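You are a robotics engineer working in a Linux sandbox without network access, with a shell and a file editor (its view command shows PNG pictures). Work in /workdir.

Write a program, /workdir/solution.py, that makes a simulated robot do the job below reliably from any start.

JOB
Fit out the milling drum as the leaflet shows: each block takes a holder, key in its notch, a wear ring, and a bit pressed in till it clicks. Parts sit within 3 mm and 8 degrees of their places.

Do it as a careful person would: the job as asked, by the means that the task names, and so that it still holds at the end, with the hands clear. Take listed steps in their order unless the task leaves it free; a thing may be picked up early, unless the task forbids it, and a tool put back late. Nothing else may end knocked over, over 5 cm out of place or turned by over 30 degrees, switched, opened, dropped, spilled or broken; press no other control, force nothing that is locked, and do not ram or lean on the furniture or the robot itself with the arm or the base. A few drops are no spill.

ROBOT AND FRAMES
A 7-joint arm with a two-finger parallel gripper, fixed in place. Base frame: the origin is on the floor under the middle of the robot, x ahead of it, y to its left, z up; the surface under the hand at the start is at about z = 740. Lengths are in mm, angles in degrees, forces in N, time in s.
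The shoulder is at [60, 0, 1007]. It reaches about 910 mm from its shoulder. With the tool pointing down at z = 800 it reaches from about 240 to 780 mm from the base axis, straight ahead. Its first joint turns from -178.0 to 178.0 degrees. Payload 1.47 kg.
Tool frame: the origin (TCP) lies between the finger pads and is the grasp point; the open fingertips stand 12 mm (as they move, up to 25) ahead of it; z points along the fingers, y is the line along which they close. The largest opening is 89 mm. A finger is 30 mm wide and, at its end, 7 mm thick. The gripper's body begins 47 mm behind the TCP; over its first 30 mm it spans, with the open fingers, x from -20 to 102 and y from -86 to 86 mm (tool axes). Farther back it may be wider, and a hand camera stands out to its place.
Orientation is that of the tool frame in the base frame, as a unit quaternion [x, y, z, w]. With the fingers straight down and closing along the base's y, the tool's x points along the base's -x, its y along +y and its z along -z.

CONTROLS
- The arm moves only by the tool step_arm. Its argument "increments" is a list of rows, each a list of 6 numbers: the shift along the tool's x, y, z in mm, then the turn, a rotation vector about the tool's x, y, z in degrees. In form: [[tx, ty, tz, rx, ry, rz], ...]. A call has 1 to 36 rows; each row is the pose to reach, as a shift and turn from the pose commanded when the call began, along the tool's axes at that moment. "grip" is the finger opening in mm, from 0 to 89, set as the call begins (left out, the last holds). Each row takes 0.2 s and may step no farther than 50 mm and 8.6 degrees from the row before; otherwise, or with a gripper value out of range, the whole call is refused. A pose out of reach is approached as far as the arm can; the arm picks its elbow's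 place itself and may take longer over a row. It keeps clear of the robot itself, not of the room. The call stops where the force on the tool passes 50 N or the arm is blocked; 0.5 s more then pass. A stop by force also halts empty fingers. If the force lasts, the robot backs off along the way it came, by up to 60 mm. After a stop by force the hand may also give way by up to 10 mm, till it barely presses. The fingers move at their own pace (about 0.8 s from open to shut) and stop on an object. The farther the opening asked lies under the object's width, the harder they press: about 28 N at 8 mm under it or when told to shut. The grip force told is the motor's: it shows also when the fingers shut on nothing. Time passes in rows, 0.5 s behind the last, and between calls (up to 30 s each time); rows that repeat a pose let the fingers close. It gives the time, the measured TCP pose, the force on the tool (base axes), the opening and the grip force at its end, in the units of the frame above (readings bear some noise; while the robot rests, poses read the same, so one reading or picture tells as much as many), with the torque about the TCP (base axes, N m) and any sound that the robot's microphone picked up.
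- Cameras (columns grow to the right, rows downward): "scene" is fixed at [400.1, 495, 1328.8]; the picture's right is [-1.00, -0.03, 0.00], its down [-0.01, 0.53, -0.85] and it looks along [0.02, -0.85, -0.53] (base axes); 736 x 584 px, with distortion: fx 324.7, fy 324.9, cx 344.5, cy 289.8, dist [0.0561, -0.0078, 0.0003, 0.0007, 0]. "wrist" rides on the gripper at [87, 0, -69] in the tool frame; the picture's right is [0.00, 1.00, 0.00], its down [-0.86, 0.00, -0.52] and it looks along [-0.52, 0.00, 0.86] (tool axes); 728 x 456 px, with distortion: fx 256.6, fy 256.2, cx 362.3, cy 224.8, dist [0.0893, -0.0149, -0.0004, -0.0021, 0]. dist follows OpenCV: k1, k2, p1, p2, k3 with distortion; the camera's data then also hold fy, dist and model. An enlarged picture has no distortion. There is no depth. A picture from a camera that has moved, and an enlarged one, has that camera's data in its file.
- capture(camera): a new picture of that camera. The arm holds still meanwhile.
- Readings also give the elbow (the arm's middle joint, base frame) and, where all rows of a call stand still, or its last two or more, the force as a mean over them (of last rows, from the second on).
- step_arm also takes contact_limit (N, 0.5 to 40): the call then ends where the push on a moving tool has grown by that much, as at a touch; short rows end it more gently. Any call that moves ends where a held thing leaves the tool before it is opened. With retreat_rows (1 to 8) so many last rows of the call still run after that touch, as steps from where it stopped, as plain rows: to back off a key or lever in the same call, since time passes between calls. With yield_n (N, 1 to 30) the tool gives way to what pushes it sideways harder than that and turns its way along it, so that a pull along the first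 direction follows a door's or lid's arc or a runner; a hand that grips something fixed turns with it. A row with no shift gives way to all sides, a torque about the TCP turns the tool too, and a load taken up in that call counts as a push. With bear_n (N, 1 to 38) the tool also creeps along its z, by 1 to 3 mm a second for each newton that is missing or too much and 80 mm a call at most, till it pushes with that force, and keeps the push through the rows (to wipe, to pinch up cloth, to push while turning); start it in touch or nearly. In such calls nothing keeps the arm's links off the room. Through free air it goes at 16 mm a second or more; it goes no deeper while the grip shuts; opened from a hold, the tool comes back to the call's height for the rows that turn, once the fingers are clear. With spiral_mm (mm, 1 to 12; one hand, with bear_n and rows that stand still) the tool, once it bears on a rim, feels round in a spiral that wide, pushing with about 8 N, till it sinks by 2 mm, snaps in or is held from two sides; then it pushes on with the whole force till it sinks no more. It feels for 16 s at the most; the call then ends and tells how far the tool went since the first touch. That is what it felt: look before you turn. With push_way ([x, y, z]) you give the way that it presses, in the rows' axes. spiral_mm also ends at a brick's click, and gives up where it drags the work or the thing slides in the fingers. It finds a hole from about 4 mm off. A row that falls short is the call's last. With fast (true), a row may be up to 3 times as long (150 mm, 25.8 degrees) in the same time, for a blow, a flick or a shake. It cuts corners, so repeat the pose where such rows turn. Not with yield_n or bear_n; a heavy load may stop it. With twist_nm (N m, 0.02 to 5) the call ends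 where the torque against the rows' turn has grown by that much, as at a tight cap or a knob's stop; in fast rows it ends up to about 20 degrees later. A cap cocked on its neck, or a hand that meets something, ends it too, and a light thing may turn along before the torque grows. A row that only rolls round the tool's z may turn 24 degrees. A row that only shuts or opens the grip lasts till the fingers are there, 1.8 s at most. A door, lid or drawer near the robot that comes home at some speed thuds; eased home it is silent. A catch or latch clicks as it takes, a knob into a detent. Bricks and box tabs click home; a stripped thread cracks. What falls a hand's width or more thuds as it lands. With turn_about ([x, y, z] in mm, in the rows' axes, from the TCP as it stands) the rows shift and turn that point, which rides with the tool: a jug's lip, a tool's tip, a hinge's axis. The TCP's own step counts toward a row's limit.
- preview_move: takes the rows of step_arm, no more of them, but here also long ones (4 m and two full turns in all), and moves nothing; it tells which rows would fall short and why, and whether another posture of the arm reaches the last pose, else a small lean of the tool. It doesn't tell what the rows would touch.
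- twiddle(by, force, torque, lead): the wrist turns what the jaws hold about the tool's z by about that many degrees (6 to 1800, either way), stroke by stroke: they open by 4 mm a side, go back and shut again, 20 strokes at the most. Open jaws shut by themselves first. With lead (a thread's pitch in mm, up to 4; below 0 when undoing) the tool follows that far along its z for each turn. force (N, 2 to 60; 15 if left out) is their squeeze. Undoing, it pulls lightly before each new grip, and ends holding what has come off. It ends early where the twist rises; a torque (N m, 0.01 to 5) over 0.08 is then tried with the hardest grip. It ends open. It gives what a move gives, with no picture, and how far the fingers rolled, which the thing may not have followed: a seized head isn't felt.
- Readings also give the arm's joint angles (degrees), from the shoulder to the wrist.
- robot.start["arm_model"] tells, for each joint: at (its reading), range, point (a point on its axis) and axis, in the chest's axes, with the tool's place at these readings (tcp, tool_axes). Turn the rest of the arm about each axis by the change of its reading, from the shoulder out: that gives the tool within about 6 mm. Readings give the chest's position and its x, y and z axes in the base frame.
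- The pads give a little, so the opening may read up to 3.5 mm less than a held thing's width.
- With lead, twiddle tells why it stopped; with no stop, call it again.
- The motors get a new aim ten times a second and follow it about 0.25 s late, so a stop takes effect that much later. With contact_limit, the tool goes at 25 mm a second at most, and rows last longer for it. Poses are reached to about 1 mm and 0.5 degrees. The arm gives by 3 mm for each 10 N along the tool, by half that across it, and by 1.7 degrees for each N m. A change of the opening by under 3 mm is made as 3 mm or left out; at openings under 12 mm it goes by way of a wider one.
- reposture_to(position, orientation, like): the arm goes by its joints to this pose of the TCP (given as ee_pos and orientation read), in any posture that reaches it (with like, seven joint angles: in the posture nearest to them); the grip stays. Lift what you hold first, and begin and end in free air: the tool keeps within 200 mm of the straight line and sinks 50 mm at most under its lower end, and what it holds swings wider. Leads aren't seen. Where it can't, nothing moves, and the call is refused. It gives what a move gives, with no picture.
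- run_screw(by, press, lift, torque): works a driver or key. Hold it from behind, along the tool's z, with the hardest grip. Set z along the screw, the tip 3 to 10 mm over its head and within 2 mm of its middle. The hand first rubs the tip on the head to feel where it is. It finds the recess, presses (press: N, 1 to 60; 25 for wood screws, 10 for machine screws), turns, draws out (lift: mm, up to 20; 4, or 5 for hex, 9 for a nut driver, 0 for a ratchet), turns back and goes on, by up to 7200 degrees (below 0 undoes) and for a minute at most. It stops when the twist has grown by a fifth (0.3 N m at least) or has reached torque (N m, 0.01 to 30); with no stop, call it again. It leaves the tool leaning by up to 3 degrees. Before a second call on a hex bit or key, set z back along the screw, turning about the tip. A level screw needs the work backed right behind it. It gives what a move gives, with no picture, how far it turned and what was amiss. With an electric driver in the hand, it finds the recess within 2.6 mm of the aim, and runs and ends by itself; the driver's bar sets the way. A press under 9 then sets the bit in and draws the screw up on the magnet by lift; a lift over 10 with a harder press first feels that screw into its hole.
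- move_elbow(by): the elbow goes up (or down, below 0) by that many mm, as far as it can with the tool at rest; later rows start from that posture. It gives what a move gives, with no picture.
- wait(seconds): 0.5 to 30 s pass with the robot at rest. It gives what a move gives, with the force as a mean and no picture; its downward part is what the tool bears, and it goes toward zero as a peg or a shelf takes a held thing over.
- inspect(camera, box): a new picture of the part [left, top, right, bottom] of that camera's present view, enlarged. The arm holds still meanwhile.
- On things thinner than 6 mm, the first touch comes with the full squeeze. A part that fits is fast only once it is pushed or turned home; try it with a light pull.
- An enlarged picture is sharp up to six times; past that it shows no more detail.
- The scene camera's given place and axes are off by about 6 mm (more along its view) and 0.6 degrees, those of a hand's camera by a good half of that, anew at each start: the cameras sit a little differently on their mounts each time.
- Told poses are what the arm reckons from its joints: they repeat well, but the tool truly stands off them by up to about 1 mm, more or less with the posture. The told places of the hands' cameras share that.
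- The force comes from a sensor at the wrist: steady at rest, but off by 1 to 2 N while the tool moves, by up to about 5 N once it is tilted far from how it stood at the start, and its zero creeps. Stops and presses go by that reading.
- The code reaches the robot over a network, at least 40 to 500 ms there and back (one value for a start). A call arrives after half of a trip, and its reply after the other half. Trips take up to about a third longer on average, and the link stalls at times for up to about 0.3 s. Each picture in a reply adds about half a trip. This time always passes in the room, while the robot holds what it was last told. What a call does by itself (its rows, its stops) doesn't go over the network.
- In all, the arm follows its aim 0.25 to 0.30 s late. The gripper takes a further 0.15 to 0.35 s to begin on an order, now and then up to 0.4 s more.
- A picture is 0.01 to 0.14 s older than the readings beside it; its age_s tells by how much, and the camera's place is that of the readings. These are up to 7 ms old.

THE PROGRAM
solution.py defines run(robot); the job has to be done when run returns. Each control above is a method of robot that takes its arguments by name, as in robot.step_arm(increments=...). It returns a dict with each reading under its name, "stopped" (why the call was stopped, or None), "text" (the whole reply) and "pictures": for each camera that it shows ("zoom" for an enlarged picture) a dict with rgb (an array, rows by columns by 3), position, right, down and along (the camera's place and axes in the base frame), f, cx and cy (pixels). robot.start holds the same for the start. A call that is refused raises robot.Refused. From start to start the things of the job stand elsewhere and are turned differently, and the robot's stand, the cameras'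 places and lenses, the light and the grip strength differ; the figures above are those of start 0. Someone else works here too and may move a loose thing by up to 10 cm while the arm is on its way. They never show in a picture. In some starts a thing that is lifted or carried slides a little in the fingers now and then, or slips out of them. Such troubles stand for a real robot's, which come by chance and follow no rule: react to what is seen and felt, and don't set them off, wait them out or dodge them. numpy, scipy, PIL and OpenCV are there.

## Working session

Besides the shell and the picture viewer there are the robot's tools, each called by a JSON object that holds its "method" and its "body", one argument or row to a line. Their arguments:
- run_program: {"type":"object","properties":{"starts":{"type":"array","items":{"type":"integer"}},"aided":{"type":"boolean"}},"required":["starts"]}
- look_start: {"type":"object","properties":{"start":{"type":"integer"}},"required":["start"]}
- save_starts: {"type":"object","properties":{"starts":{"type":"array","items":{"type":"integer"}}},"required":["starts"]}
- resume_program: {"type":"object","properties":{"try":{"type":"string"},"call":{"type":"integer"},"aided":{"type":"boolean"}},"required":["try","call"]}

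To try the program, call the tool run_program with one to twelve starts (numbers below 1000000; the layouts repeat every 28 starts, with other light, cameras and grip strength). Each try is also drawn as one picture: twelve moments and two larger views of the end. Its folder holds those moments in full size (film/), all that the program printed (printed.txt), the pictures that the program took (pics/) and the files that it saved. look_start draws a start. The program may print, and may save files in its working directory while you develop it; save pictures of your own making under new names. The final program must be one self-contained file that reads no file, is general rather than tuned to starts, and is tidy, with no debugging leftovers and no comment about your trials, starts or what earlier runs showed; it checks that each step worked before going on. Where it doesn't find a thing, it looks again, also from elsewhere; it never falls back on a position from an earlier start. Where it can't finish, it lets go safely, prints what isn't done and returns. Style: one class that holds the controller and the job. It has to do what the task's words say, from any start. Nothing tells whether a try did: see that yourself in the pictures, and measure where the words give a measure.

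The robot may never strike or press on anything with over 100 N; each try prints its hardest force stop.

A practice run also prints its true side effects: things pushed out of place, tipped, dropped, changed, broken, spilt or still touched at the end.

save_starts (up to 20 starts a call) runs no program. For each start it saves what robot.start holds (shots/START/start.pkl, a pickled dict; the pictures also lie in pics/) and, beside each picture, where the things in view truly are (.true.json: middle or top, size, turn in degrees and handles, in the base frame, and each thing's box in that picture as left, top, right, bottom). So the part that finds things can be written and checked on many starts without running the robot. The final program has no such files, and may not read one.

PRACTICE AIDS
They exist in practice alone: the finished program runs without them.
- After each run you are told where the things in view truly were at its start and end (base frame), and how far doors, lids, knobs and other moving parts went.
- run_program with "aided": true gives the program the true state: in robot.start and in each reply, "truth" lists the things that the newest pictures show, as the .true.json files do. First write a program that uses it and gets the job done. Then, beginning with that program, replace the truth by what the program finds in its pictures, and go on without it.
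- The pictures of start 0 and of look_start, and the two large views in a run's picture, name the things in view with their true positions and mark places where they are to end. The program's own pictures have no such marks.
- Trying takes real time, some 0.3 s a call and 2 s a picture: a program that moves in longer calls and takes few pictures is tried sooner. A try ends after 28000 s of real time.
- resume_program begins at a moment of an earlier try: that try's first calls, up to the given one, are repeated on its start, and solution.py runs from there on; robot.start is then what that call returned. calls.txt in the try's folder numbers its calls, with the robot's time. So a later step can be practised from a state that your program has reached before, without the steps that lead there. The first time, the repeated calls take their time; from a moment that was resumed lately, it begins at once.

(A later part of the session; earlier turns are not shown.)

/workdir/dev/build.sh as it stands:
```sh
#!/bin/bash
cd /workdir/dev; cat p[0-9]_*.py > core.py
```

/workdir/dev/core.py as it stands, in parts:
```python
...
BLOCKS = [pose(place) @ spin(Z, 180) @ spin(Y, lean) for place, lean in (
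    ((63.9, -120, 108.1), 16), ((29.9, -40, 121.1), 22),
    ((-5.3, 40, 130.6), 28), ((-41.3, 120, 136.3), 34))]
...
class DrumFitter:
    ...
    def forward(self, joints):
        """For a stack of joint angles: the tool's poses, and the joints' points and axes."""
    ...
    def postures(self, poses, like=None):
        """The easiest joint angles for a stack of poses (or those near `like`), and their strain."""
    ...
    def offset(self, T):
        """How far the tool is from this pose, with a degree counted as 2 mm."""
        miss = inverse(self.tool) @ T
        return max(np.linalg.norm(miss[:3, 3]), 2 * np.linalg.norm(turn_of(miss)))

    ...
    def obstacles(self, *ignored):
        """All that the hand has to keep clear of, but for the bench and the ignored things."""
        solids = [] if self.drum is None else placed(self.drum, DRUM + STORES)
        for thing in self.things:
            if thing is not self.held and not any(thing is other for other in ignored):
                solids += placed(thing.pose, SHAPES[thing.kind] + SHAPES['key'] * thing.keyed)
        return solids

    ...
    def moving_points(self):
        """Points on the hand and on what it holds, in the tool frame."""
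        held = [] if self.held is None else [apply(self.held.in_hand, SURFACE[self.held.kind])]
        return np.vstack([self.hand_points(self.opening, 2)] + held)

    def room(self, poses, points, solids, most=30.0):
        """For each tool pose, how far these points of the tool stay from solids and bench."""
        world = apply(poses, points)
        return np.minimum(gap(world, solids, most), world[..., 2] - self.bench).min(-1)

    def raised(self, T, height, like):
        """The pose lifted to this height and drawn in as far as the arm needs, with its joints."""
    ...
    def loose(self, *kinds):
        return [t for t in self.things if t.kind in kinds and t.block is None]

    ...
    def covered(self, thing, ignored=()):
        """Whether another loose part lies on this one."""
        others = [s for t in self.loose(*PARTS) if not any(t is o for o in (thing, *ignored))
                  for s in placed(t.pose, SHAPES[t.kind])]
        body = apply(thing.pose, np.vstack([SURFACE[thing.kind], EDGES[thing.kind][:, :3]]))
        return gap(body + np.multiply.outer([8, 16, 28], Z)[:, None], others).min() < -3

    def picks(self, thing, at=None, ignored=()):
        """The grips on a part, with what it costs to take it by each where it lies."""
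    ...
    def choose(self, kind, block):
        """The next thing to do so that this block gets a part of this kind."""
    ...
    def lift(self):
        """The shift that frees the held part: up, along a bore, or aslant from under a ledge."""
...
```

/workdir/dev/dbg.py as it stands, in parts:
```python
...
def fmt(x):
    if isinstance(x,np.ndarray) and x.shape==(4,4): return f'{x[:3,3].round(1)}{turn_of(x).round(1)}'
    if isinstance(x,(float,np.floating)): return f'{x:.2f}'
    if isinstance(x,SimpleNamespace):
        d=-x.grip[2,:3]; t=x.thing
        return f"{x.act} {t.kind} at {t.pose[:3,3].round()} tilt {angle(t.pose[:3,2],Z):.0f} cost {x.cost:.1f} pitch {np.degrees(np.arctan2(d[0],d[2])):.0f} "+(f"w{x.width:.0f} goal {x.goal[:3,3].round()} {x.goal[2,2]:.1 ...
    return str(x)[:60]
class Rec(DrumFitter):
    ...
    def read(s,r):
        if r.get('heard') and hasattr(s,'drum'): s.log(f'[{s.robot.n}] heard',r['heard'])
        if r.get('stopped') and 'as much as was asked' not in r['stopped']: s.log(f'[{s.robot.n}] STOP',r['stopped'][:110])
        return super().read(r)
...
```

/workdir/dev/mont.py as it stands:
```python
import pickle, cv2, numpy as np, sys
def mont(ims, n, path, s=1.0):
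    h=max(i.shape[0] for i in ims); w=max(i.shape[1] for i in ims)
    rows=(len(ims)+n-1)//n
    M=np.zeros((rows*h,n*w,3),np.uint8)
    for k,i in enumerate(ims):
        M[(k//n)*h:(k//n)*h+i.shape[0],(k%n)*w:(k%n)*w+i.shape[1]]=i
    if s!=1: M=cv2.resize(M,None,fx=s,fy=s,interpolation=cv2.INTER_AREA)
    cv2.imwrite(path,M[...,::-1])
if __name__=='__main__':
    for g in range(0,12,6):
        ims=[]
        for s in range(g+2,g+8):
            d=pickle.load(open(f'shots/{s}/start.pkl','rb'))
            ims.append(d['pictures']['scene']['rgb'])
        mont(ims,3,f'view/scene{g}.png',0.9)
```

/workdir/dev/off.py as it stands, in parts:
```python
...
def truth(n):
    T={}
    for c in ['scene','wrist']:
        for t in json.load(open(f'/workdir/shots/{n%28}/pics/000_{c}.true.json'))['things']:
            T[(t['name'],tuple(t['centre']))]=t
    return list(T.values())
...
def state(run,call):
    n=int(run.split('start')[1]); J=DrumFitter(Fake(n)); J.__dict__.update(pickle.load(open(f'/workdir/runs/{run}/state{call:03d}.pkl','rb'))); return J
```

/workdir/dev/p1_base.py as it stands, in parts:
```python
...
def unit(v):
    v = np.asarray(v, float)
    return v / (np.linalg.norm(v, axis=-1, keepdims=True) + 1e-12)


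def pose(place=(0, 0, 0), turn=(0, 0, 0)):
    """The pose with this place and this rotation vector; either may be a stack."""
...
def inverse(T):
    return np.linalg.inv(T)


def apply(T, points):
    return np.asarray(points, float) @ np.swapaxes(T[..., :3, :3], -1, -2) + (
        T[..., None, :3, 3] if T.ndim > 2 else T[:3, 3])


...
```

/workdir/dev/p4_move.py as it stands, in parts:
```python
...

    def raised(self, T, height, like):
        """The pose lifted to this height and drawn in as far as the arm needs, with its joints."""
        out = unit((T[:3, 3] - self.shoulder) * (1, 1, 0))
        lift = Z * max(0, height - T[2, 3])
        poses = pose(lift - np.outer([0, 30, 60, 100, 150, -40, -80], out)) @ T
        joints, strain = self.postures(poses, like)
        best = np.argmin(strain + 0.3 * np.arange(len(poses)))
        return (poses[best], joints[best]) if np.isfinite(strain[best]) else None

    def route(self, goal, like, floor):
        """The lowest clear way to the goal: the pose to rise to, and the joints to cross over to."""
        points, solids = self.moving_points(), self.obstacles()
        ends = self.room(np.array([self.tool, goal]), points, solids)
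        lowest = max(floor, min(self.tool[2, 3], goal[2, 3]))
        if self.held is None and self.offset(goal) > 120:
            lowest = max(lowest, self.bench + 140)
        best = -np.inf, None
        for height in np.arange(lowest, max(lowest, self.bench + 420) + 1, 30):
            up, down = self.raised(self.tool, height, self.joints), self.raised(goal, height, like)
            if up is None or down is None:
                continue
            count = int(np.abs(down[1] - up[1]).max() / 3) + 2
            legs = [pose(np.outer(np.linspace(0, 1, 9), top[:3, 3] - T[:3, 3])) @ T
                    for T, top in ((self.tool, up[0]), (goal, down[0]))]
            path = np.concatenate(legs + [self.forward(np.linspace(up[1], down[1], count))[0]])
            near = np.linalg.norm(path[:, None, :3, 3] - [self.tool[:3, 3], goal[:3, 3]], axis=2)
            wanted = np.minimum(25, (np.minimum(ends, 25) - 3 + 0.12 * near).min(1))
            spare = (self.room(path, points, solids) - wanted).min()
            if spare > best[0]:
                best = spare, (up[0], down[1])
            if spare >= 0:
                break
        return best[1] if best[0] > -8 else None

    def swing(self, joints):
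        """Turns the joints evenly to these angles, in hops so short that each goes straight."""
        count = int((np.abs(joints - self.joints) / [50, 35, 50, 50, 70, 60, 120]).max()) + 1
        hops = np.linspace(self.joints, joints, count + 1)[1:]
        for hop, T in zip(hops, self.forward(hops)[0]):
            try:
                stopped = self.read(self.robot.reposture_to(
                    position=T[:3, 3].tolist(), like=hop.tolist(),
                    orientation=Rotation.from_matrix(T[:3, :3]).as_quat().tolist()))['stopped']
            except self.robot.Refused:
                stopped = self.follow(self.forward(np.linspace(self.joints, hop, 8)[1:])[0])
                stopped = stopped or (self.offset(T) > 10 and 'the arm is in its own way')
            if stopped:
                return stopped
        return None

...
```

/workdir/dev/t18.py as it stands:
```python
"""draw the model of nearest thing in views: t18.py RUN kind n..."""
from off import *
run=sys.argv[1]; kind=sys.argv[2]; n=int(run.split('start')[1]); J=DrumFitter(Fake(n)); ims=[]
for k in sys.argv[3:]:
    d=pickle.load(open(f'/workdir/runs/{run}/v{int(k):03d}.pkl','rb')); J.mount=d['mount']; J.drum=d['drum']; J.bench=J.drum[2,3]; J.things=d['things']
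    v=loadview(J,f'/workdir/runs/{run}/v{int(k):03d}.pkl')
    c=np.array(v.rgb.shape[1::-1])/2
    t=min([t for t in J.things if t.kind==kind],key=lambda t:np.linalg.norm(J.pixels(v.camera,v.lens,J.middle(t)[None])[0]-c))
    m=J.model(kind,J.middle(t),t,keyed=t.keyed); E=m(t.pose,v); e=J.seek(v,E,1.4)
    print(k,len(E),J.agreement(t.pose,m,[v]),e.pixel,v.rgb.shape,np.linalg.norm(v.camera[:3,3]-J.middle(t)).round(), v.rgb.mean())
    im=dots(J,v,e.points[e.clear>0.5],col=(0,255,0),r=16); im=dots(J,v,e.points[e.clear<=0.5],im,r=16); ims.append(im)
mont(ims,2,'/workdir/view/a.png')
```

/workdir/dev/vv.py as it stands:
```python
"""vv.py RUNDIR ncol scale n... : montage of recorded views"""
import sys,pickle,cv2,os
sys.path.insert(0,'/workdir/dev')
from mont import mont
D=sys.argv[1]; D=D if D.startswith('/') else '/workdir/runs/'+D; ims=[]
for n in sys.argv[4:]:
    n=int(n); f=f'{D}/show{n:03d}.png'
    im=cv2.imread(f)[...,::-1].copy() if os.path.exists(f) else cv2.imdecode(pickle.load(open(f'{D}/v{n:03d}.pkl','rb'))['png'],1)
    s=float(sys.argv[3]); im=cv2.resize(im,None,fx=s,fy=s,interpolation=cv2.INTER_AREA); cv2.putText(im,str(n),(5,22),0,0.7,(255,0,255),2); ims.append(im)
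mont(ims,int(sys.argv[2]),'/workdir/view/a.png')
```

View /workdir/view/a.png

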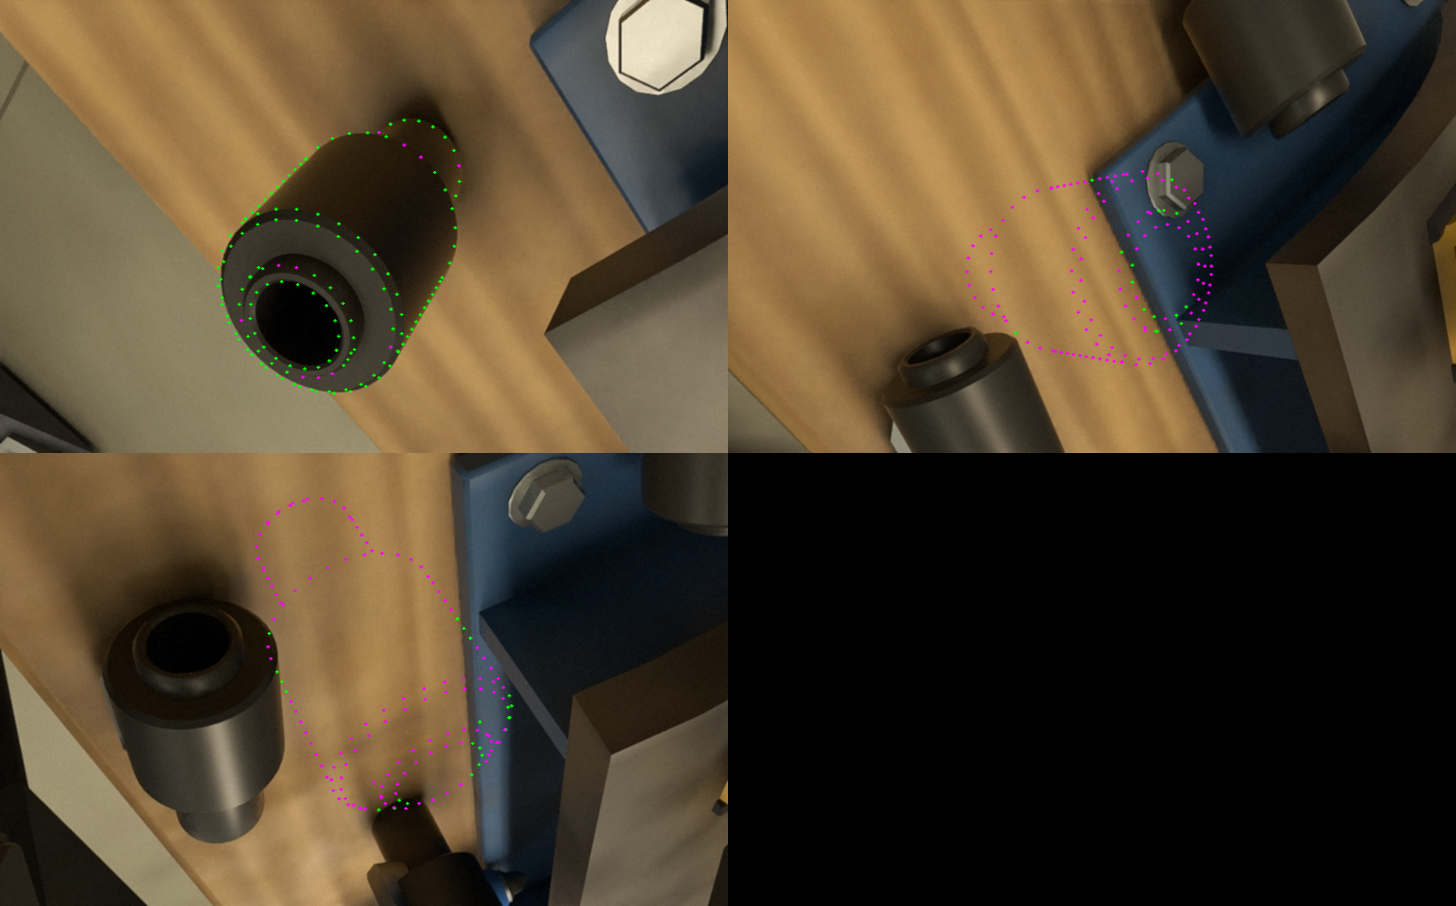

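```bash
cd /workdir/dev; cat > t16.py <<'E'
from off import *
from dbg import fmt
def setup(run,call,kind,b,q,w):
    J=state(run,call); p=J.choose(kind,b); print(fmt(p)); t=p.thing
    J.tool=t.pose@p.grip; J.joints=J.postures(J.tool[None],np.array(q,float))[0][0]; J.opening=w
    t.in_hand=inverse(p.grip); J.held=t; print('lift',J.lift()); J.tool=pose(J.lift())@J.tool;  J.joints=J.postures(J.tool[None],J.joints)[0][0]
    goal=pose(50*Z)@p.goal@p.grip; like=J.postures((p.goal@p.grip)[None])[0][0]; print(J.joints,like); return J,goal,like
if __name__=='__main__':
  for a in (('022_start27',352,'ring',3,[6,-24,0,173,1,31,5],43),('022_start3',185,'holder',3,[32,73,-9,39,-17,41,76],48)):
    J,goal,like=setup(*a)
    pts=J.moving_points(); S=J.obstacles(); print(J.room(np.array([J.tool,goal]),pts,S), apply(inverse(J.drum),J.tool[:3,3]))
    for h in np.arange(820,1160,60):
        up,dn=J.raised(J.tool,h,J.joints),J.raised(goal,h,like)
        if up is None or dn is None: print(h,up is None,dn is None); continue
        leg=pose(np.outer(np.linspace(0,1,9),(up[0]-J.tool)[:3,3]))@J.tool
        path=J.forward(np.linspace(up[1],dn[1],30))[0]; r=J.room(path,pts,S); print(h,(up[0]-J.tool)[:3,3].round(),J.room(leg,pts,S).round(),r.min().round(),r.argmin(),up[1].round(),dn[1].round())
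E
python3 t16.py; python3 vv.py 022_start27 2 1 82 83; cp ../view/a.png ../view/b.png;  python3 vv.py 022_start3 2 1 50 51
```

```text
fit ring at [314.  26. 741.] tilt 1 cost 6.7 pitch 0 w44 goal [375. 270. 911.] 0.8
lift [ 0.  0. 30.]
[  5.69 -24.2    0.05 173.13   1.33  30.96   4.58] [  54.37  -21.03   -4.09  151.04  -48.73   36.95 -108.29]
[18.43 30.  ] [-133.9  -123.65   56.12]
820 [ 0.  0. 24.] [18. 19. 19. 19. 17. 14. 11.  8.  5.] -6.0 4 [  6. -30.   0. 172.   1.  38.   5.] [  56.  -26.   -4.  147.  -42.   44. -116.]
880 [ 0.  0. 84.] [18. 19.  8.  5.  5.  5. 10. 20. 30.] 8.0 17 [  6. -41.   0. 167.   1.  54.   5.] [  56.  -26.   -4.  147.  -42.   44. -116.]
940 [  0.   0. 144.] [18. 11.  5.  5. 19. 30. 30. 30. 30.] 29.0 16 [  5. -46.  -0. 159.   1.  67.   5.] [  56.  -26.   -4.  147.  -42.   44. -116.]
1000 [ 80.   8. 204.] [18.  3. -2. 23. 30. 30. 30. 30. 30.] 30.0 0 [  6. -29.  -0. 139.   1.  70.   5.] [  56.  -27.   -3.  146.  -40.   47. -118.]
1060 [  0.   0. 264.] [18.  5. 13. 30. 30. 30. 30. 30. 30.] 30.0 0 [  5. -46.  -0. 139.   1.  87.   5.] [  57.  -30.   -3.  139.  -35.   55. -124.]
1120 [  0.   0. 324.] [18.  5. 27. 30. 30. 30. 30. 30. 30.] 30.0 0 [  5. -43.  -0. 128.   1.  95.   5.] [  57.  -30.   -2.  130.  -32.   64. -129.]
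shift holder at [863. 320. 763.] tilt 90 cost 19.9 pitch 60 w49 goal [547. 406. 762.] 0.0
lift [ 0.  0. 30.]
[ 31.53  73.51  -8.78  38.62 -16.93  41.96  75.39] [ 57.65  35.01  -7.64 106.24 -43.4   35.07 103.33]
[15.1 30. ] [218.82 243.04  67.43]
820 [-27. -13.  12.] [15. 14. 13. 12. 10.  9.  8.  7.  6.] 6.0 0 [ 31.  60.  -6.  61. -25.  34.  82.] [ 58.  29.  -7. 107. -40.  40.  98.]
880 [-27. -13.  72.] [15. 14. 13. 12. 10.  9.  8.  8. 12.] 12.0 0 [ 31.  55.  -5.  60. -23.  39.  78.] [ 58.  24.  -6. 106. -37.  45.  94.]
940 [-27. -13. 132.] [15. 14. 13. 12. 10. 11. 15. 20. 27.] 27.0 0 [ 31.  52.  -4.  56. -22.  46.  75.] [ 58.  19.  -6. 103. -34.  52.  89.]
1000 [-55. -25. 192.] [15. 13. 10. 10. 16. 29. 30. 30. 30.] 30.0 0 [ 31.  41.  -3.  65. -22.  48.  74.] [ 58.  16.  -5.  97. -31.  59.  84.]
1060 [-55. -25. 252.] [15. 13. 10. 14. 24. 30. 30. 30. 30.] 30.0 0 [ 31.  42.  -3.  54. -20.  58.  71.] [ 57.  15.  -4.  90. -30.  67.  80.]
1120 [-91. -42. 312.] [15. 11. 11. 27. 30. 30. 30. 30. 30.] 30.0 0 [ 31.  31.  -2.  61. -21.  61.  70.] [ 57.  15.  -2.  80. -28.  76.  75.]
```

View /workdir/view/b.png

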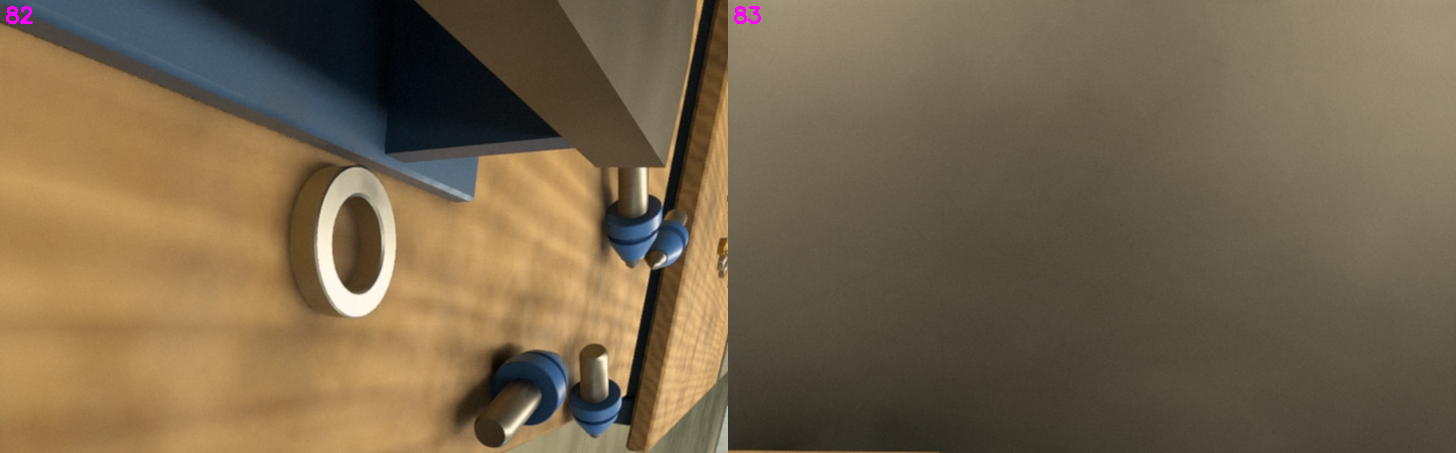

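View /workdir/view/a.png

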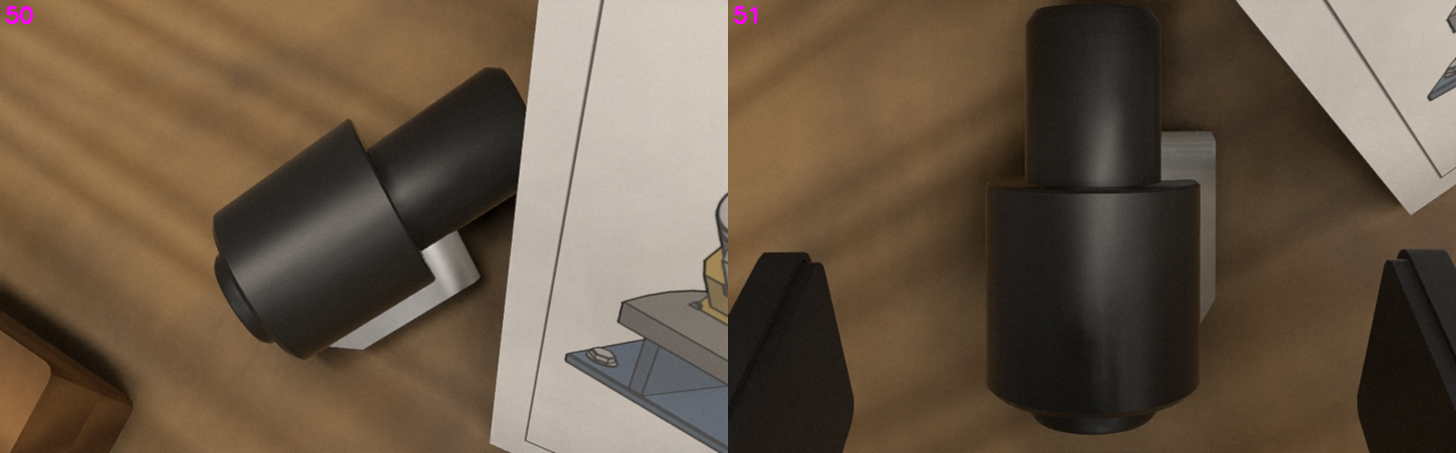

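```bash
cd /workdir/dev; python3 - <<'E'
s=open('p4_move.py').read()
a=s.index("    def raised(self"); b=s.index("    def swing(self")
s=s[:a]+'''    def raised(self, T, height, like):
        """The pose lifted to this height along a clear line, as upright a one as the arm and the
        things about allow, with its joints."""
        out = unit((T[:3, 3] - self.shoulder) * (1, 1, 0))
        asides = np.vstack([np.outer([0, -30, -60, -100, -150, 40, 80], out),
                            np.outer([-60, -25, 25, 60], np.cross(Z, out))])
        rise = max(0, height - T[2, 3])
        steps = np.linspace(0, 1, int(rise / 15) + 5)
        lines = pose(np.multiply.outer(steps, asides + Z * rise)) @ T
        joints, strain = self.postures(np.concatenate(lines[[-1, len(lines) // 2]]), like)
        costs = strain.reshape(2, -1).max(0) + np.linalg.norm(asides, axis=1) / 100
        points, solids = self.moving_points(), self.obstacles()
        for k in np.argsort(costs):
            if np.isfinite(costs[k]) and costs[k] == costs.min():
                room = self.room(lines[:, k], points, solids, 10)
                costs[k] += (room[0] - room.min()) / 2 if room.min() > min(room[0], 4) - 2 else np.inf
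        best = costs.argmin()
        return (lines[-1, best], joints[best]) if np.isfinite(costs[best]) else None

    def route(self, goal, like, floor):
        """The lowest clear way to the goal: the pose to rise to, and the joints to cross over to."""
        points, solids = self.moving_points(), self.obstacles()
        ends = self.room(np.array([self.tool, goal]), points, solids)
        lowest = max(floor, min(self.tool[2, 3], goal[2, 3]))
        if self.held is None and self.offset(goal) > 120:
            lowest = max(lowest, self.bench + 140)
        best = -np.inf, None
        for height in np.arange(lowest, max(lowest, self.bench + 420) + 1, 30):
            up, down = self.raised(self.tool, height, self.joints), self.raised(goal, height, like)
            if up is None or down is None:
                continue
            count = int(np.abs(down[1] - up[1]).max() / 3) + 2
            path = self.forward(np.linspace(up[1], down[1], count))[0]
            near = np.linalg.norm(path[:, None, :3, 3] - [self.tool[:3, 3], goal[:3, 3]], axis=2)
            wanted = np.minimum(25, (np.minimum(ends, 25) - 3 + 0.12 * near).min(1))
            spare = (self.room(path, points, solids) - wanted).min()
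            if spare > best[0]:
                best = spare, (up[0], down[1])
            if spare >= 0:
                break
        return best[1] if best[0] > -8 else None

'''+s[b:]
open('p4_move.py','w').write(s)
E
./build.sh; time python3 t16.py | cut -c1-150
cat > t17.py <<'E'
from off import *
from dbg import fmt
J=state('022_start18',340)
for t in J.things: print(t.kind,t.block,t.pose[:3,3].round(),t.pose[:3,2].round(2),apply(inverse(J.drum),t.pose[:3,3]).round())
r=J.loose('ring')[0]; print('covered',J.covered(r))
for o in J.loose('bit'):
    print(o.pose[:3,3].round(),J.covered(o),np.sort(J.picks(o)[2].ravel())[:5])
E
python3 t17.py
```

```text
fit ring at [314.  26. 741.] tilt 1 cost 6.7 pitch 0 w44 goal [375. 270. 911.] 0.8
lift [ 0.  0. 30.]
[  5.69 -24.2    0.05 173.13   1.33  30.96   4.58] [  54.37  -21.03   -4.09  151.04  -48.73   36.95 -108.29]
[18.43 30.  ] [-133.9  -123.65   56.12]
820 [-6. 60. 24.] [18. 20. 21. 20. 17. 14. 11. 10. 11.] -5.0 5 [ 19. -29.   0. 171.   1.  38.  18.] [  56.  -26.   -4.  147.  -42.   44. -116.]
880 [-30.  -3.  84.] [18. 19. 12. 16. 20. 24. 28. 30. 30.] 19.0 18 [  5. -51.   0. 171.   1.  60.   5.] [  56.  -26.   -4.  147.  -42.   44. -116.]
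940 [-30.  -3. 144.] [18. 11. 12. 16. 20. 30. 30. 30. 30.] 30.0 0 [  5. -55.  -0. 163.   1.  72.   5.] [  56.  -26.   -4.  147.  -42.   44. -116.]
1000 [-60.  -6. 204.] [18. 12. 20. 28. 30. 30. 30. 30. 30.] 30.0 0 [  5. -62.  -0. 156.   1.  87.   5.] [  56.  -27.   -3.  146.  -40.   47. -118.]
1060 [-60.  -6. 264.] [18. 12. 20. 30. 30. 30. 30. 30. 30.] 30.0 0 [  5. -59.  -0. 145.   1.  94.   5.] [  57.  -30.   -3.  139.  -35.   55. -124.]
1120 [-60.  -6. 324.] [18. 12. 27. 30. 30. 30. 30. 30. 30.] 30.0 0 [  5. -55.  -0. 133.   1. 102.   5.] [  57.  -30.   -2.  130.  -32.   64. -129.]
shift holder at [863. 320. 763.] tilt 90 cost 19.9 pitch 60 w49 goal [547. 406. 762.] 0.0
lift [ 0.  0. 30.]
[ 31.53  73.51  -8.78  38.62 -16.93  41.96  75.39] [ 57.65  35.01  -7.64 106.24 -43.4   35.07 103.33]
[15.1 30. ] [218.82 243.04  67.43]
820 [ 0.  0. 12.] [15. 15. 15. 15. 15. 15. 15. 15. 15.] 10.0 5 [ 31.  72.  -8.  39. -17.  43.  75.] [ 58.  29.  -7. 107. -40.  40.  98.]
880 [ 0.  0. 72.] [15. 15. 15. 15. 15. 15. 15. 15. 15.] 15.0 0 [ 31.  68.  -7.  37. -17.  49.  73.] [ 58.  24.  -6. 106. -37.  45.  94.]
940 [-27. -13. 132.] [15. 14. 13. 12. 10. 11. 15. 20. 27.] 27.0 0 [ 31.  52.  -4.  56. -22.  46.  75.] [ 58.  19.  -6. 103. -34.  52.  89.]
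1000 [-27. -13. 192.] [15. 14. 13. 12. 12. 18. 25. 30. 30.] 30.0 0 [ 31.  51.  -4.  47. -20.  55.  71.] [ 58.  16.  -5.  97. -31.  59.  84.]
1060 [-55. -25. 252.] [15. 13. 10. 14. 24. 30. 30. 30. 30.] 30.0 0 [ 31.  42.  -3.  54. -20.  58.  71.] [ 57.  15.  -4.  90. -30.  67.  80.]
1120 [-91. -42. 312.] [15. 11. 11. 27. 30. 30. 30. 30. 30.] 30.0 0 [ 31.  31.  -2.  61. -21.  61.  70.] [ 57.  15.  -2.  80. -28.  76.  75.]
leaflet None [714. 185. 740.] [ 0. -0.  1.] [223.  35.   0.]
holder stand None [390. 506. 740.] [0. 0. 1.] [-100.  357.   -0.]
bit stand None [ 571. -240.  740.] [-0.  0.  1.] [  79. -389.    0.]
bit None [ 288. -144.  754.] [ 0.98 -0.05  0.19] [-204. -293.   15.]
bit None [ 519. -152.  758.] [0.4  0.92 0.02] [  28. -301.   18.]
bit None [ 422. -141.  759.] [ 0.7  -0.72  0.01] [ -70. -290.   19.]
bit None [ 297. -132.  758.] [-0.08  1.    0.01] [-195. -280.   19.]
holder 0 [565.  29. 814.] [-0.27 -0.    0.96] [  74. -120.   74.]
holder 2 [501. 189. 839.] [-0.47  0.    0.88] [10. 40. 99.]
ring 2 [466. 189. 908.] [-0.47 -0.    0.88] [-25.  40. 168.]
ring 0 [544.  29. 888.] [-0.28 -0.    0.96] [  52. -120.  148.]
ring 1 [505. 109. 900.] [-0.37 -0.    0.93] [ 14. -40. 160.]
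ring None [ 347. -144.  749.] [-0.14 -0.39  0.91] [-145. -292.    9.]
holder 1 [533. 109. 828.] [-0.37  0.    0.93] [ 42. -40.  88.]
holder 3 [468. 269. 847.] [-0.56  0.01  0.83] [-22. 120. 107.]
covered True
[ 288. -144.  754.] True [inf inf inf inf inf]
[ 519. -152.  758.] False [1.05 1.22 1.25 1.25 1.25]
[ 422. -141.  759.] False [1.05 1.22 1.25 1.25 1.25]
[ 297. -132.  758.] False [2.31 2.7  2.76 2.76 2.78]
real	0m3.451s
user	0m3.895s
sys	0m0.068s
```

```bash
cd /workdir/dev; grep -n "ring at\|bit at" ../runs/021_start18/log.txt | cut -c1-140 | head -12; python3 t18.py 022_start18 ring 83 84 85 86;  python3 - <<'E'
import sys; sys.path.insert(0,'/workdir/dev')
from off import *
for t in truth(18):
    if abs(t['centre'][0]-330)<90 and abs(t['centre'][1]+140)<90: print(t)
E
```

```text
97:[233 v57] plan fit ring at [ 482. -148.  740.] tilt 1 cost 0.6 pitch 0 w44 goal [544.  29. 889.] 1.0
109:[260 v62] plan fit ring at [ 353. -287.  740.] tilt 1 cost 0.9 pitch 0 w44 goal [505. 109. 900.] 0.9
121:[283 v67] plan fit ring at [333.  60. 740.] tilt 1 cost 4.6 pitch 0 w44 goal [466. 189. 908.] 0.9
133:[304 v72] plan shift bit at [ 287. -144.  755.] tilt 79 cost 3.5 pitch -60 w38 goal [ 408. -424.  759.] 0.0
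143:[322 v76] plan fit ring at [ 339. -147.  740.] tilt 1 cost 2.0 pitch 15 w44 goal [426. 269. 911.] 0.8
159:[354 v85] plan fit bit at [ 519. -152.  759.] tilt 89 cost 1.3 pitch 75 w38 goal [553.  29. 856.] 1.0
174:[387 v90] plan fit bit at [ 405. -428.  760.] tilt 90 cost 1.2 pitch 60 w38 goal [518. 109. 869.] 0.9
190:[418 v95] plan fit bit at [ 415. -147.  760.] tilt 90 cost 2.8 pitch -75 w38 goal [482. 189. 878.] 0.9
205:[447 v100] plan fit bit at [ 297. -131.  759.] tilt 90 cost 3.4 pitch 90 w38 goal [445. 269. 883.] 0.8
226:[488 v107] plan fit bit at [434. 268. 897.] tilt 38 cost 0.6 pitch 15 w38 goal [445. 269. 883.] 0.8
241:[519 v113] plan fit bit at [ 426. -375.  741.] tilt 0 cost 0.6 pitch 15 w38 goal [445. 269. 883.] 0.8
83 51 0.0 0.64823586184515 (453, 728, 3) 441.0 122.8913905263243
84 51 0.0 0.6639361398760675 (453, 728, 3) 417.0 112.03406775343862
85 51 0.7488543433403976 0.5633128478607612 (453, 728, 3) 312.0 100.22287517486193
86 51 0.0 0.4739464246298082 (453, 728, 3) 316.0 100.76318236583137
{'name': 'wear ring', 'centre': [340.0, -146.0, 745.0], 'size': [44.0, 44.0, 10.0], 'yaw': -127.0, 'tilt': 0, 'foot_top_z': [740.0, 750.0], 'box': [278, 79, 314, 115]}
{'name': 'cutter bit', 'centre': [335.0, -146.0, 763.0], 'size': [38.0, 38.0, 97.0], 'yaw': 102.0, 'tilt': 80, 'foot_top_z': [729.0, 798.0], 'box': [274, 46, 309, 139]}
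{'name': 'cutter bit', 'centre': [293.0, -83.0, 759.0], 'size': [38.0, 38.0, 97.0], 'yaw': -176.0, 'tilt': 90, 'foot_top_z': [734.0, 784.0], 'box': [299, 32, 385, 75]}
```

View /workdir/view/a.png

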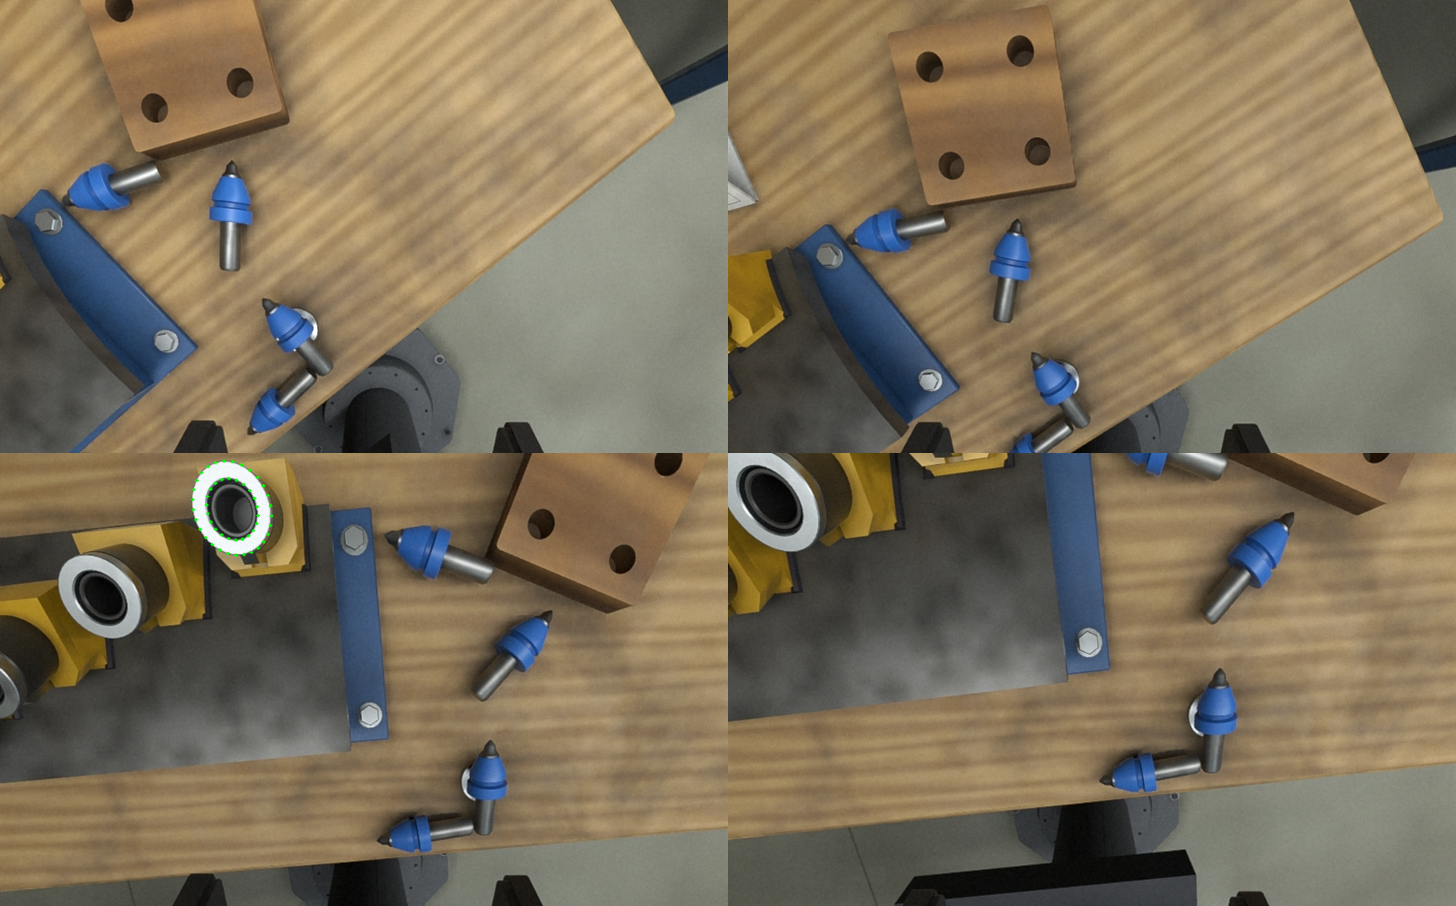

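```bash
cd /workdir/dev; grep -h "push\|press\|check bit" ../runs/022_start{18,20}/log.txt ../runs/021_start{9,20}/log.txt| sed 's/  */ /g' | cut -c1-150; tail -5 ../runs/022_start20/printed.txt; python3 - <<'E'
import sys; sys.path.insert(0,'/workdir/dev')
from off import *
for b in BLOCKS: print(apply(b,Z*(8+48.5))[2]+740, apply(b,Z*(47))[2]+740,apply(b,Z*(-35+41.5))[2]+740)
E
```

```text
[427 v114] push [-0.7 -0.6 0.3][-0.7 1.4 0.8] 1.48 [-4.1, -1.8, 9.3] True
[457 v119] push [-0.6 -1.9 3.4][-2.2 0.7 0.1] 2.77 [-6.7, -2.2, 8.8] False
[466 v120] press -0.42 ['snap'] [-1.1, -0.5, 1.9] [ 2.3 -0.3 0.4][-0.7 -2.7 -0.1]
[493 v124] push [0.3 1.6 0.3][ 1.8 -0. 0.5] 0.34 [-8.3, -0.7, 10.0] True
[505 v127] check bit 2 0.76 [-0.1 -0. -0.2] 0.81
[514 v129] check bit 1 0.75 [ 0.5 0.4 -0. ] 0.27
[514 v129] check bit 0 0.73 [-1. 0.9 1.7] 1.17
[390 v93] push [ 0.4 -0.6 3.5][ 0.1 0.5 -0.2] 2.96 [-0.6, 0.0, 9.6] False
[396 v94] press -0.83 ['snap'] [-10.5, 1.1, 22.6] [1.6 1.2 0.8][-0.2 0.7 -0.1]
[418 v98] push [-0.7 -0.4 1.8][-0.1 0.6 -0.2] 3.06 [-5.2, 0.3, 8.3] True
[445 v103] push [-0.9 1.4 0.4][ 1.3 0.4 -0.2] 1.95 [-7.4, -2.8, 8.3] True
[475 v108] push [-1. -0.8 0.9][-0.9 1. 0.1] 0.70 [-10.2, -0.2, 11.9] True
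[487 v111] check bit 3 0.76 [-0.2 0.1 0.2] 0.77
[487 v111] check bit 2 0.76 [-0. -0.3 0.2] 0.93
[496 v113] check bit 1 0.73 [-0.6 0.6 1. ] 1.06
[496 v113] check bit 0 0.76 [-0.1 0.4 -0.4] 0.43
[396 v95] press -0.89 ['snap'] [-1.4, 0.3, 0.7]
[430 v100] press -0.91 ['snap'] [-2.9, 0.7, 1.4]
[464 v105] press -0.86 ['snap'] [-2.5, -0.6, 0.6]
[540 v121] press -0.34 ['snap'] [-3.6, -0.5, 1.0]
[551 v123] check bit 3 0.75 [ 1.3 -0.9 -0.3] 0.52
[551 v123] check bit 2 0.76 [ 0.6 -0.3 -0.3] 0.23
[559 v125] check bit 1 0.74 [ 0.4 -0. -1.1] 0.15
[559 v125] check bit 0 0.80 [ 0.3 0.2 -0.7] 0.16
[446 v104] press 17.60 [''] [-0.9, 0.1, 1.9]
[447 v104] press 17.24 ['', ''] [-4.4, 0.5, 4.6]
[448 v104] press -0.85 ['', '', 'snap'] [-14.9, 2.1, 25.0]
[480 v109] press -0.81 ['snap'] [-0.1, 0.4, 1.2]
[513 v114] press -2.07 ['snap'] [-0.2, 0.2, 1.7]
[544 v119] press 14.28 [''] [-0.3, 0.4, 0.9]
[545 v119] press -3.55 ['', 'snap'] [-9.6, -1.9, 23.7]
[556 v121] check bit 3 0.42 [ 1.8 0.3 -0.1] 0.54
[556 v121] check bit 2 0.76 [ 0.4 -0. 0.1] 0.03
[563 v123] check bit 1 0.75 [-0.1 0.2 -0.2] 0.20
[563 v123] check bit 0 0.76 [ 0.1 0. -0.1] 0.08
Setback: the arm didn't get where it was sent (stopped in row 4: the held thing left the tool; the commanded pose is now the measured one).
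Setback: the holder slipped out of the fingers.
The drum is fitted out.
902.411285820515 893.279299709101 854.3482010235991
913.4858877830235 904.677641164639 867.1266950546841
920.4865389965294 912.0985368643696 876.339159353583
923.1406228493598 915.2647659100869 881.6887442216077
```

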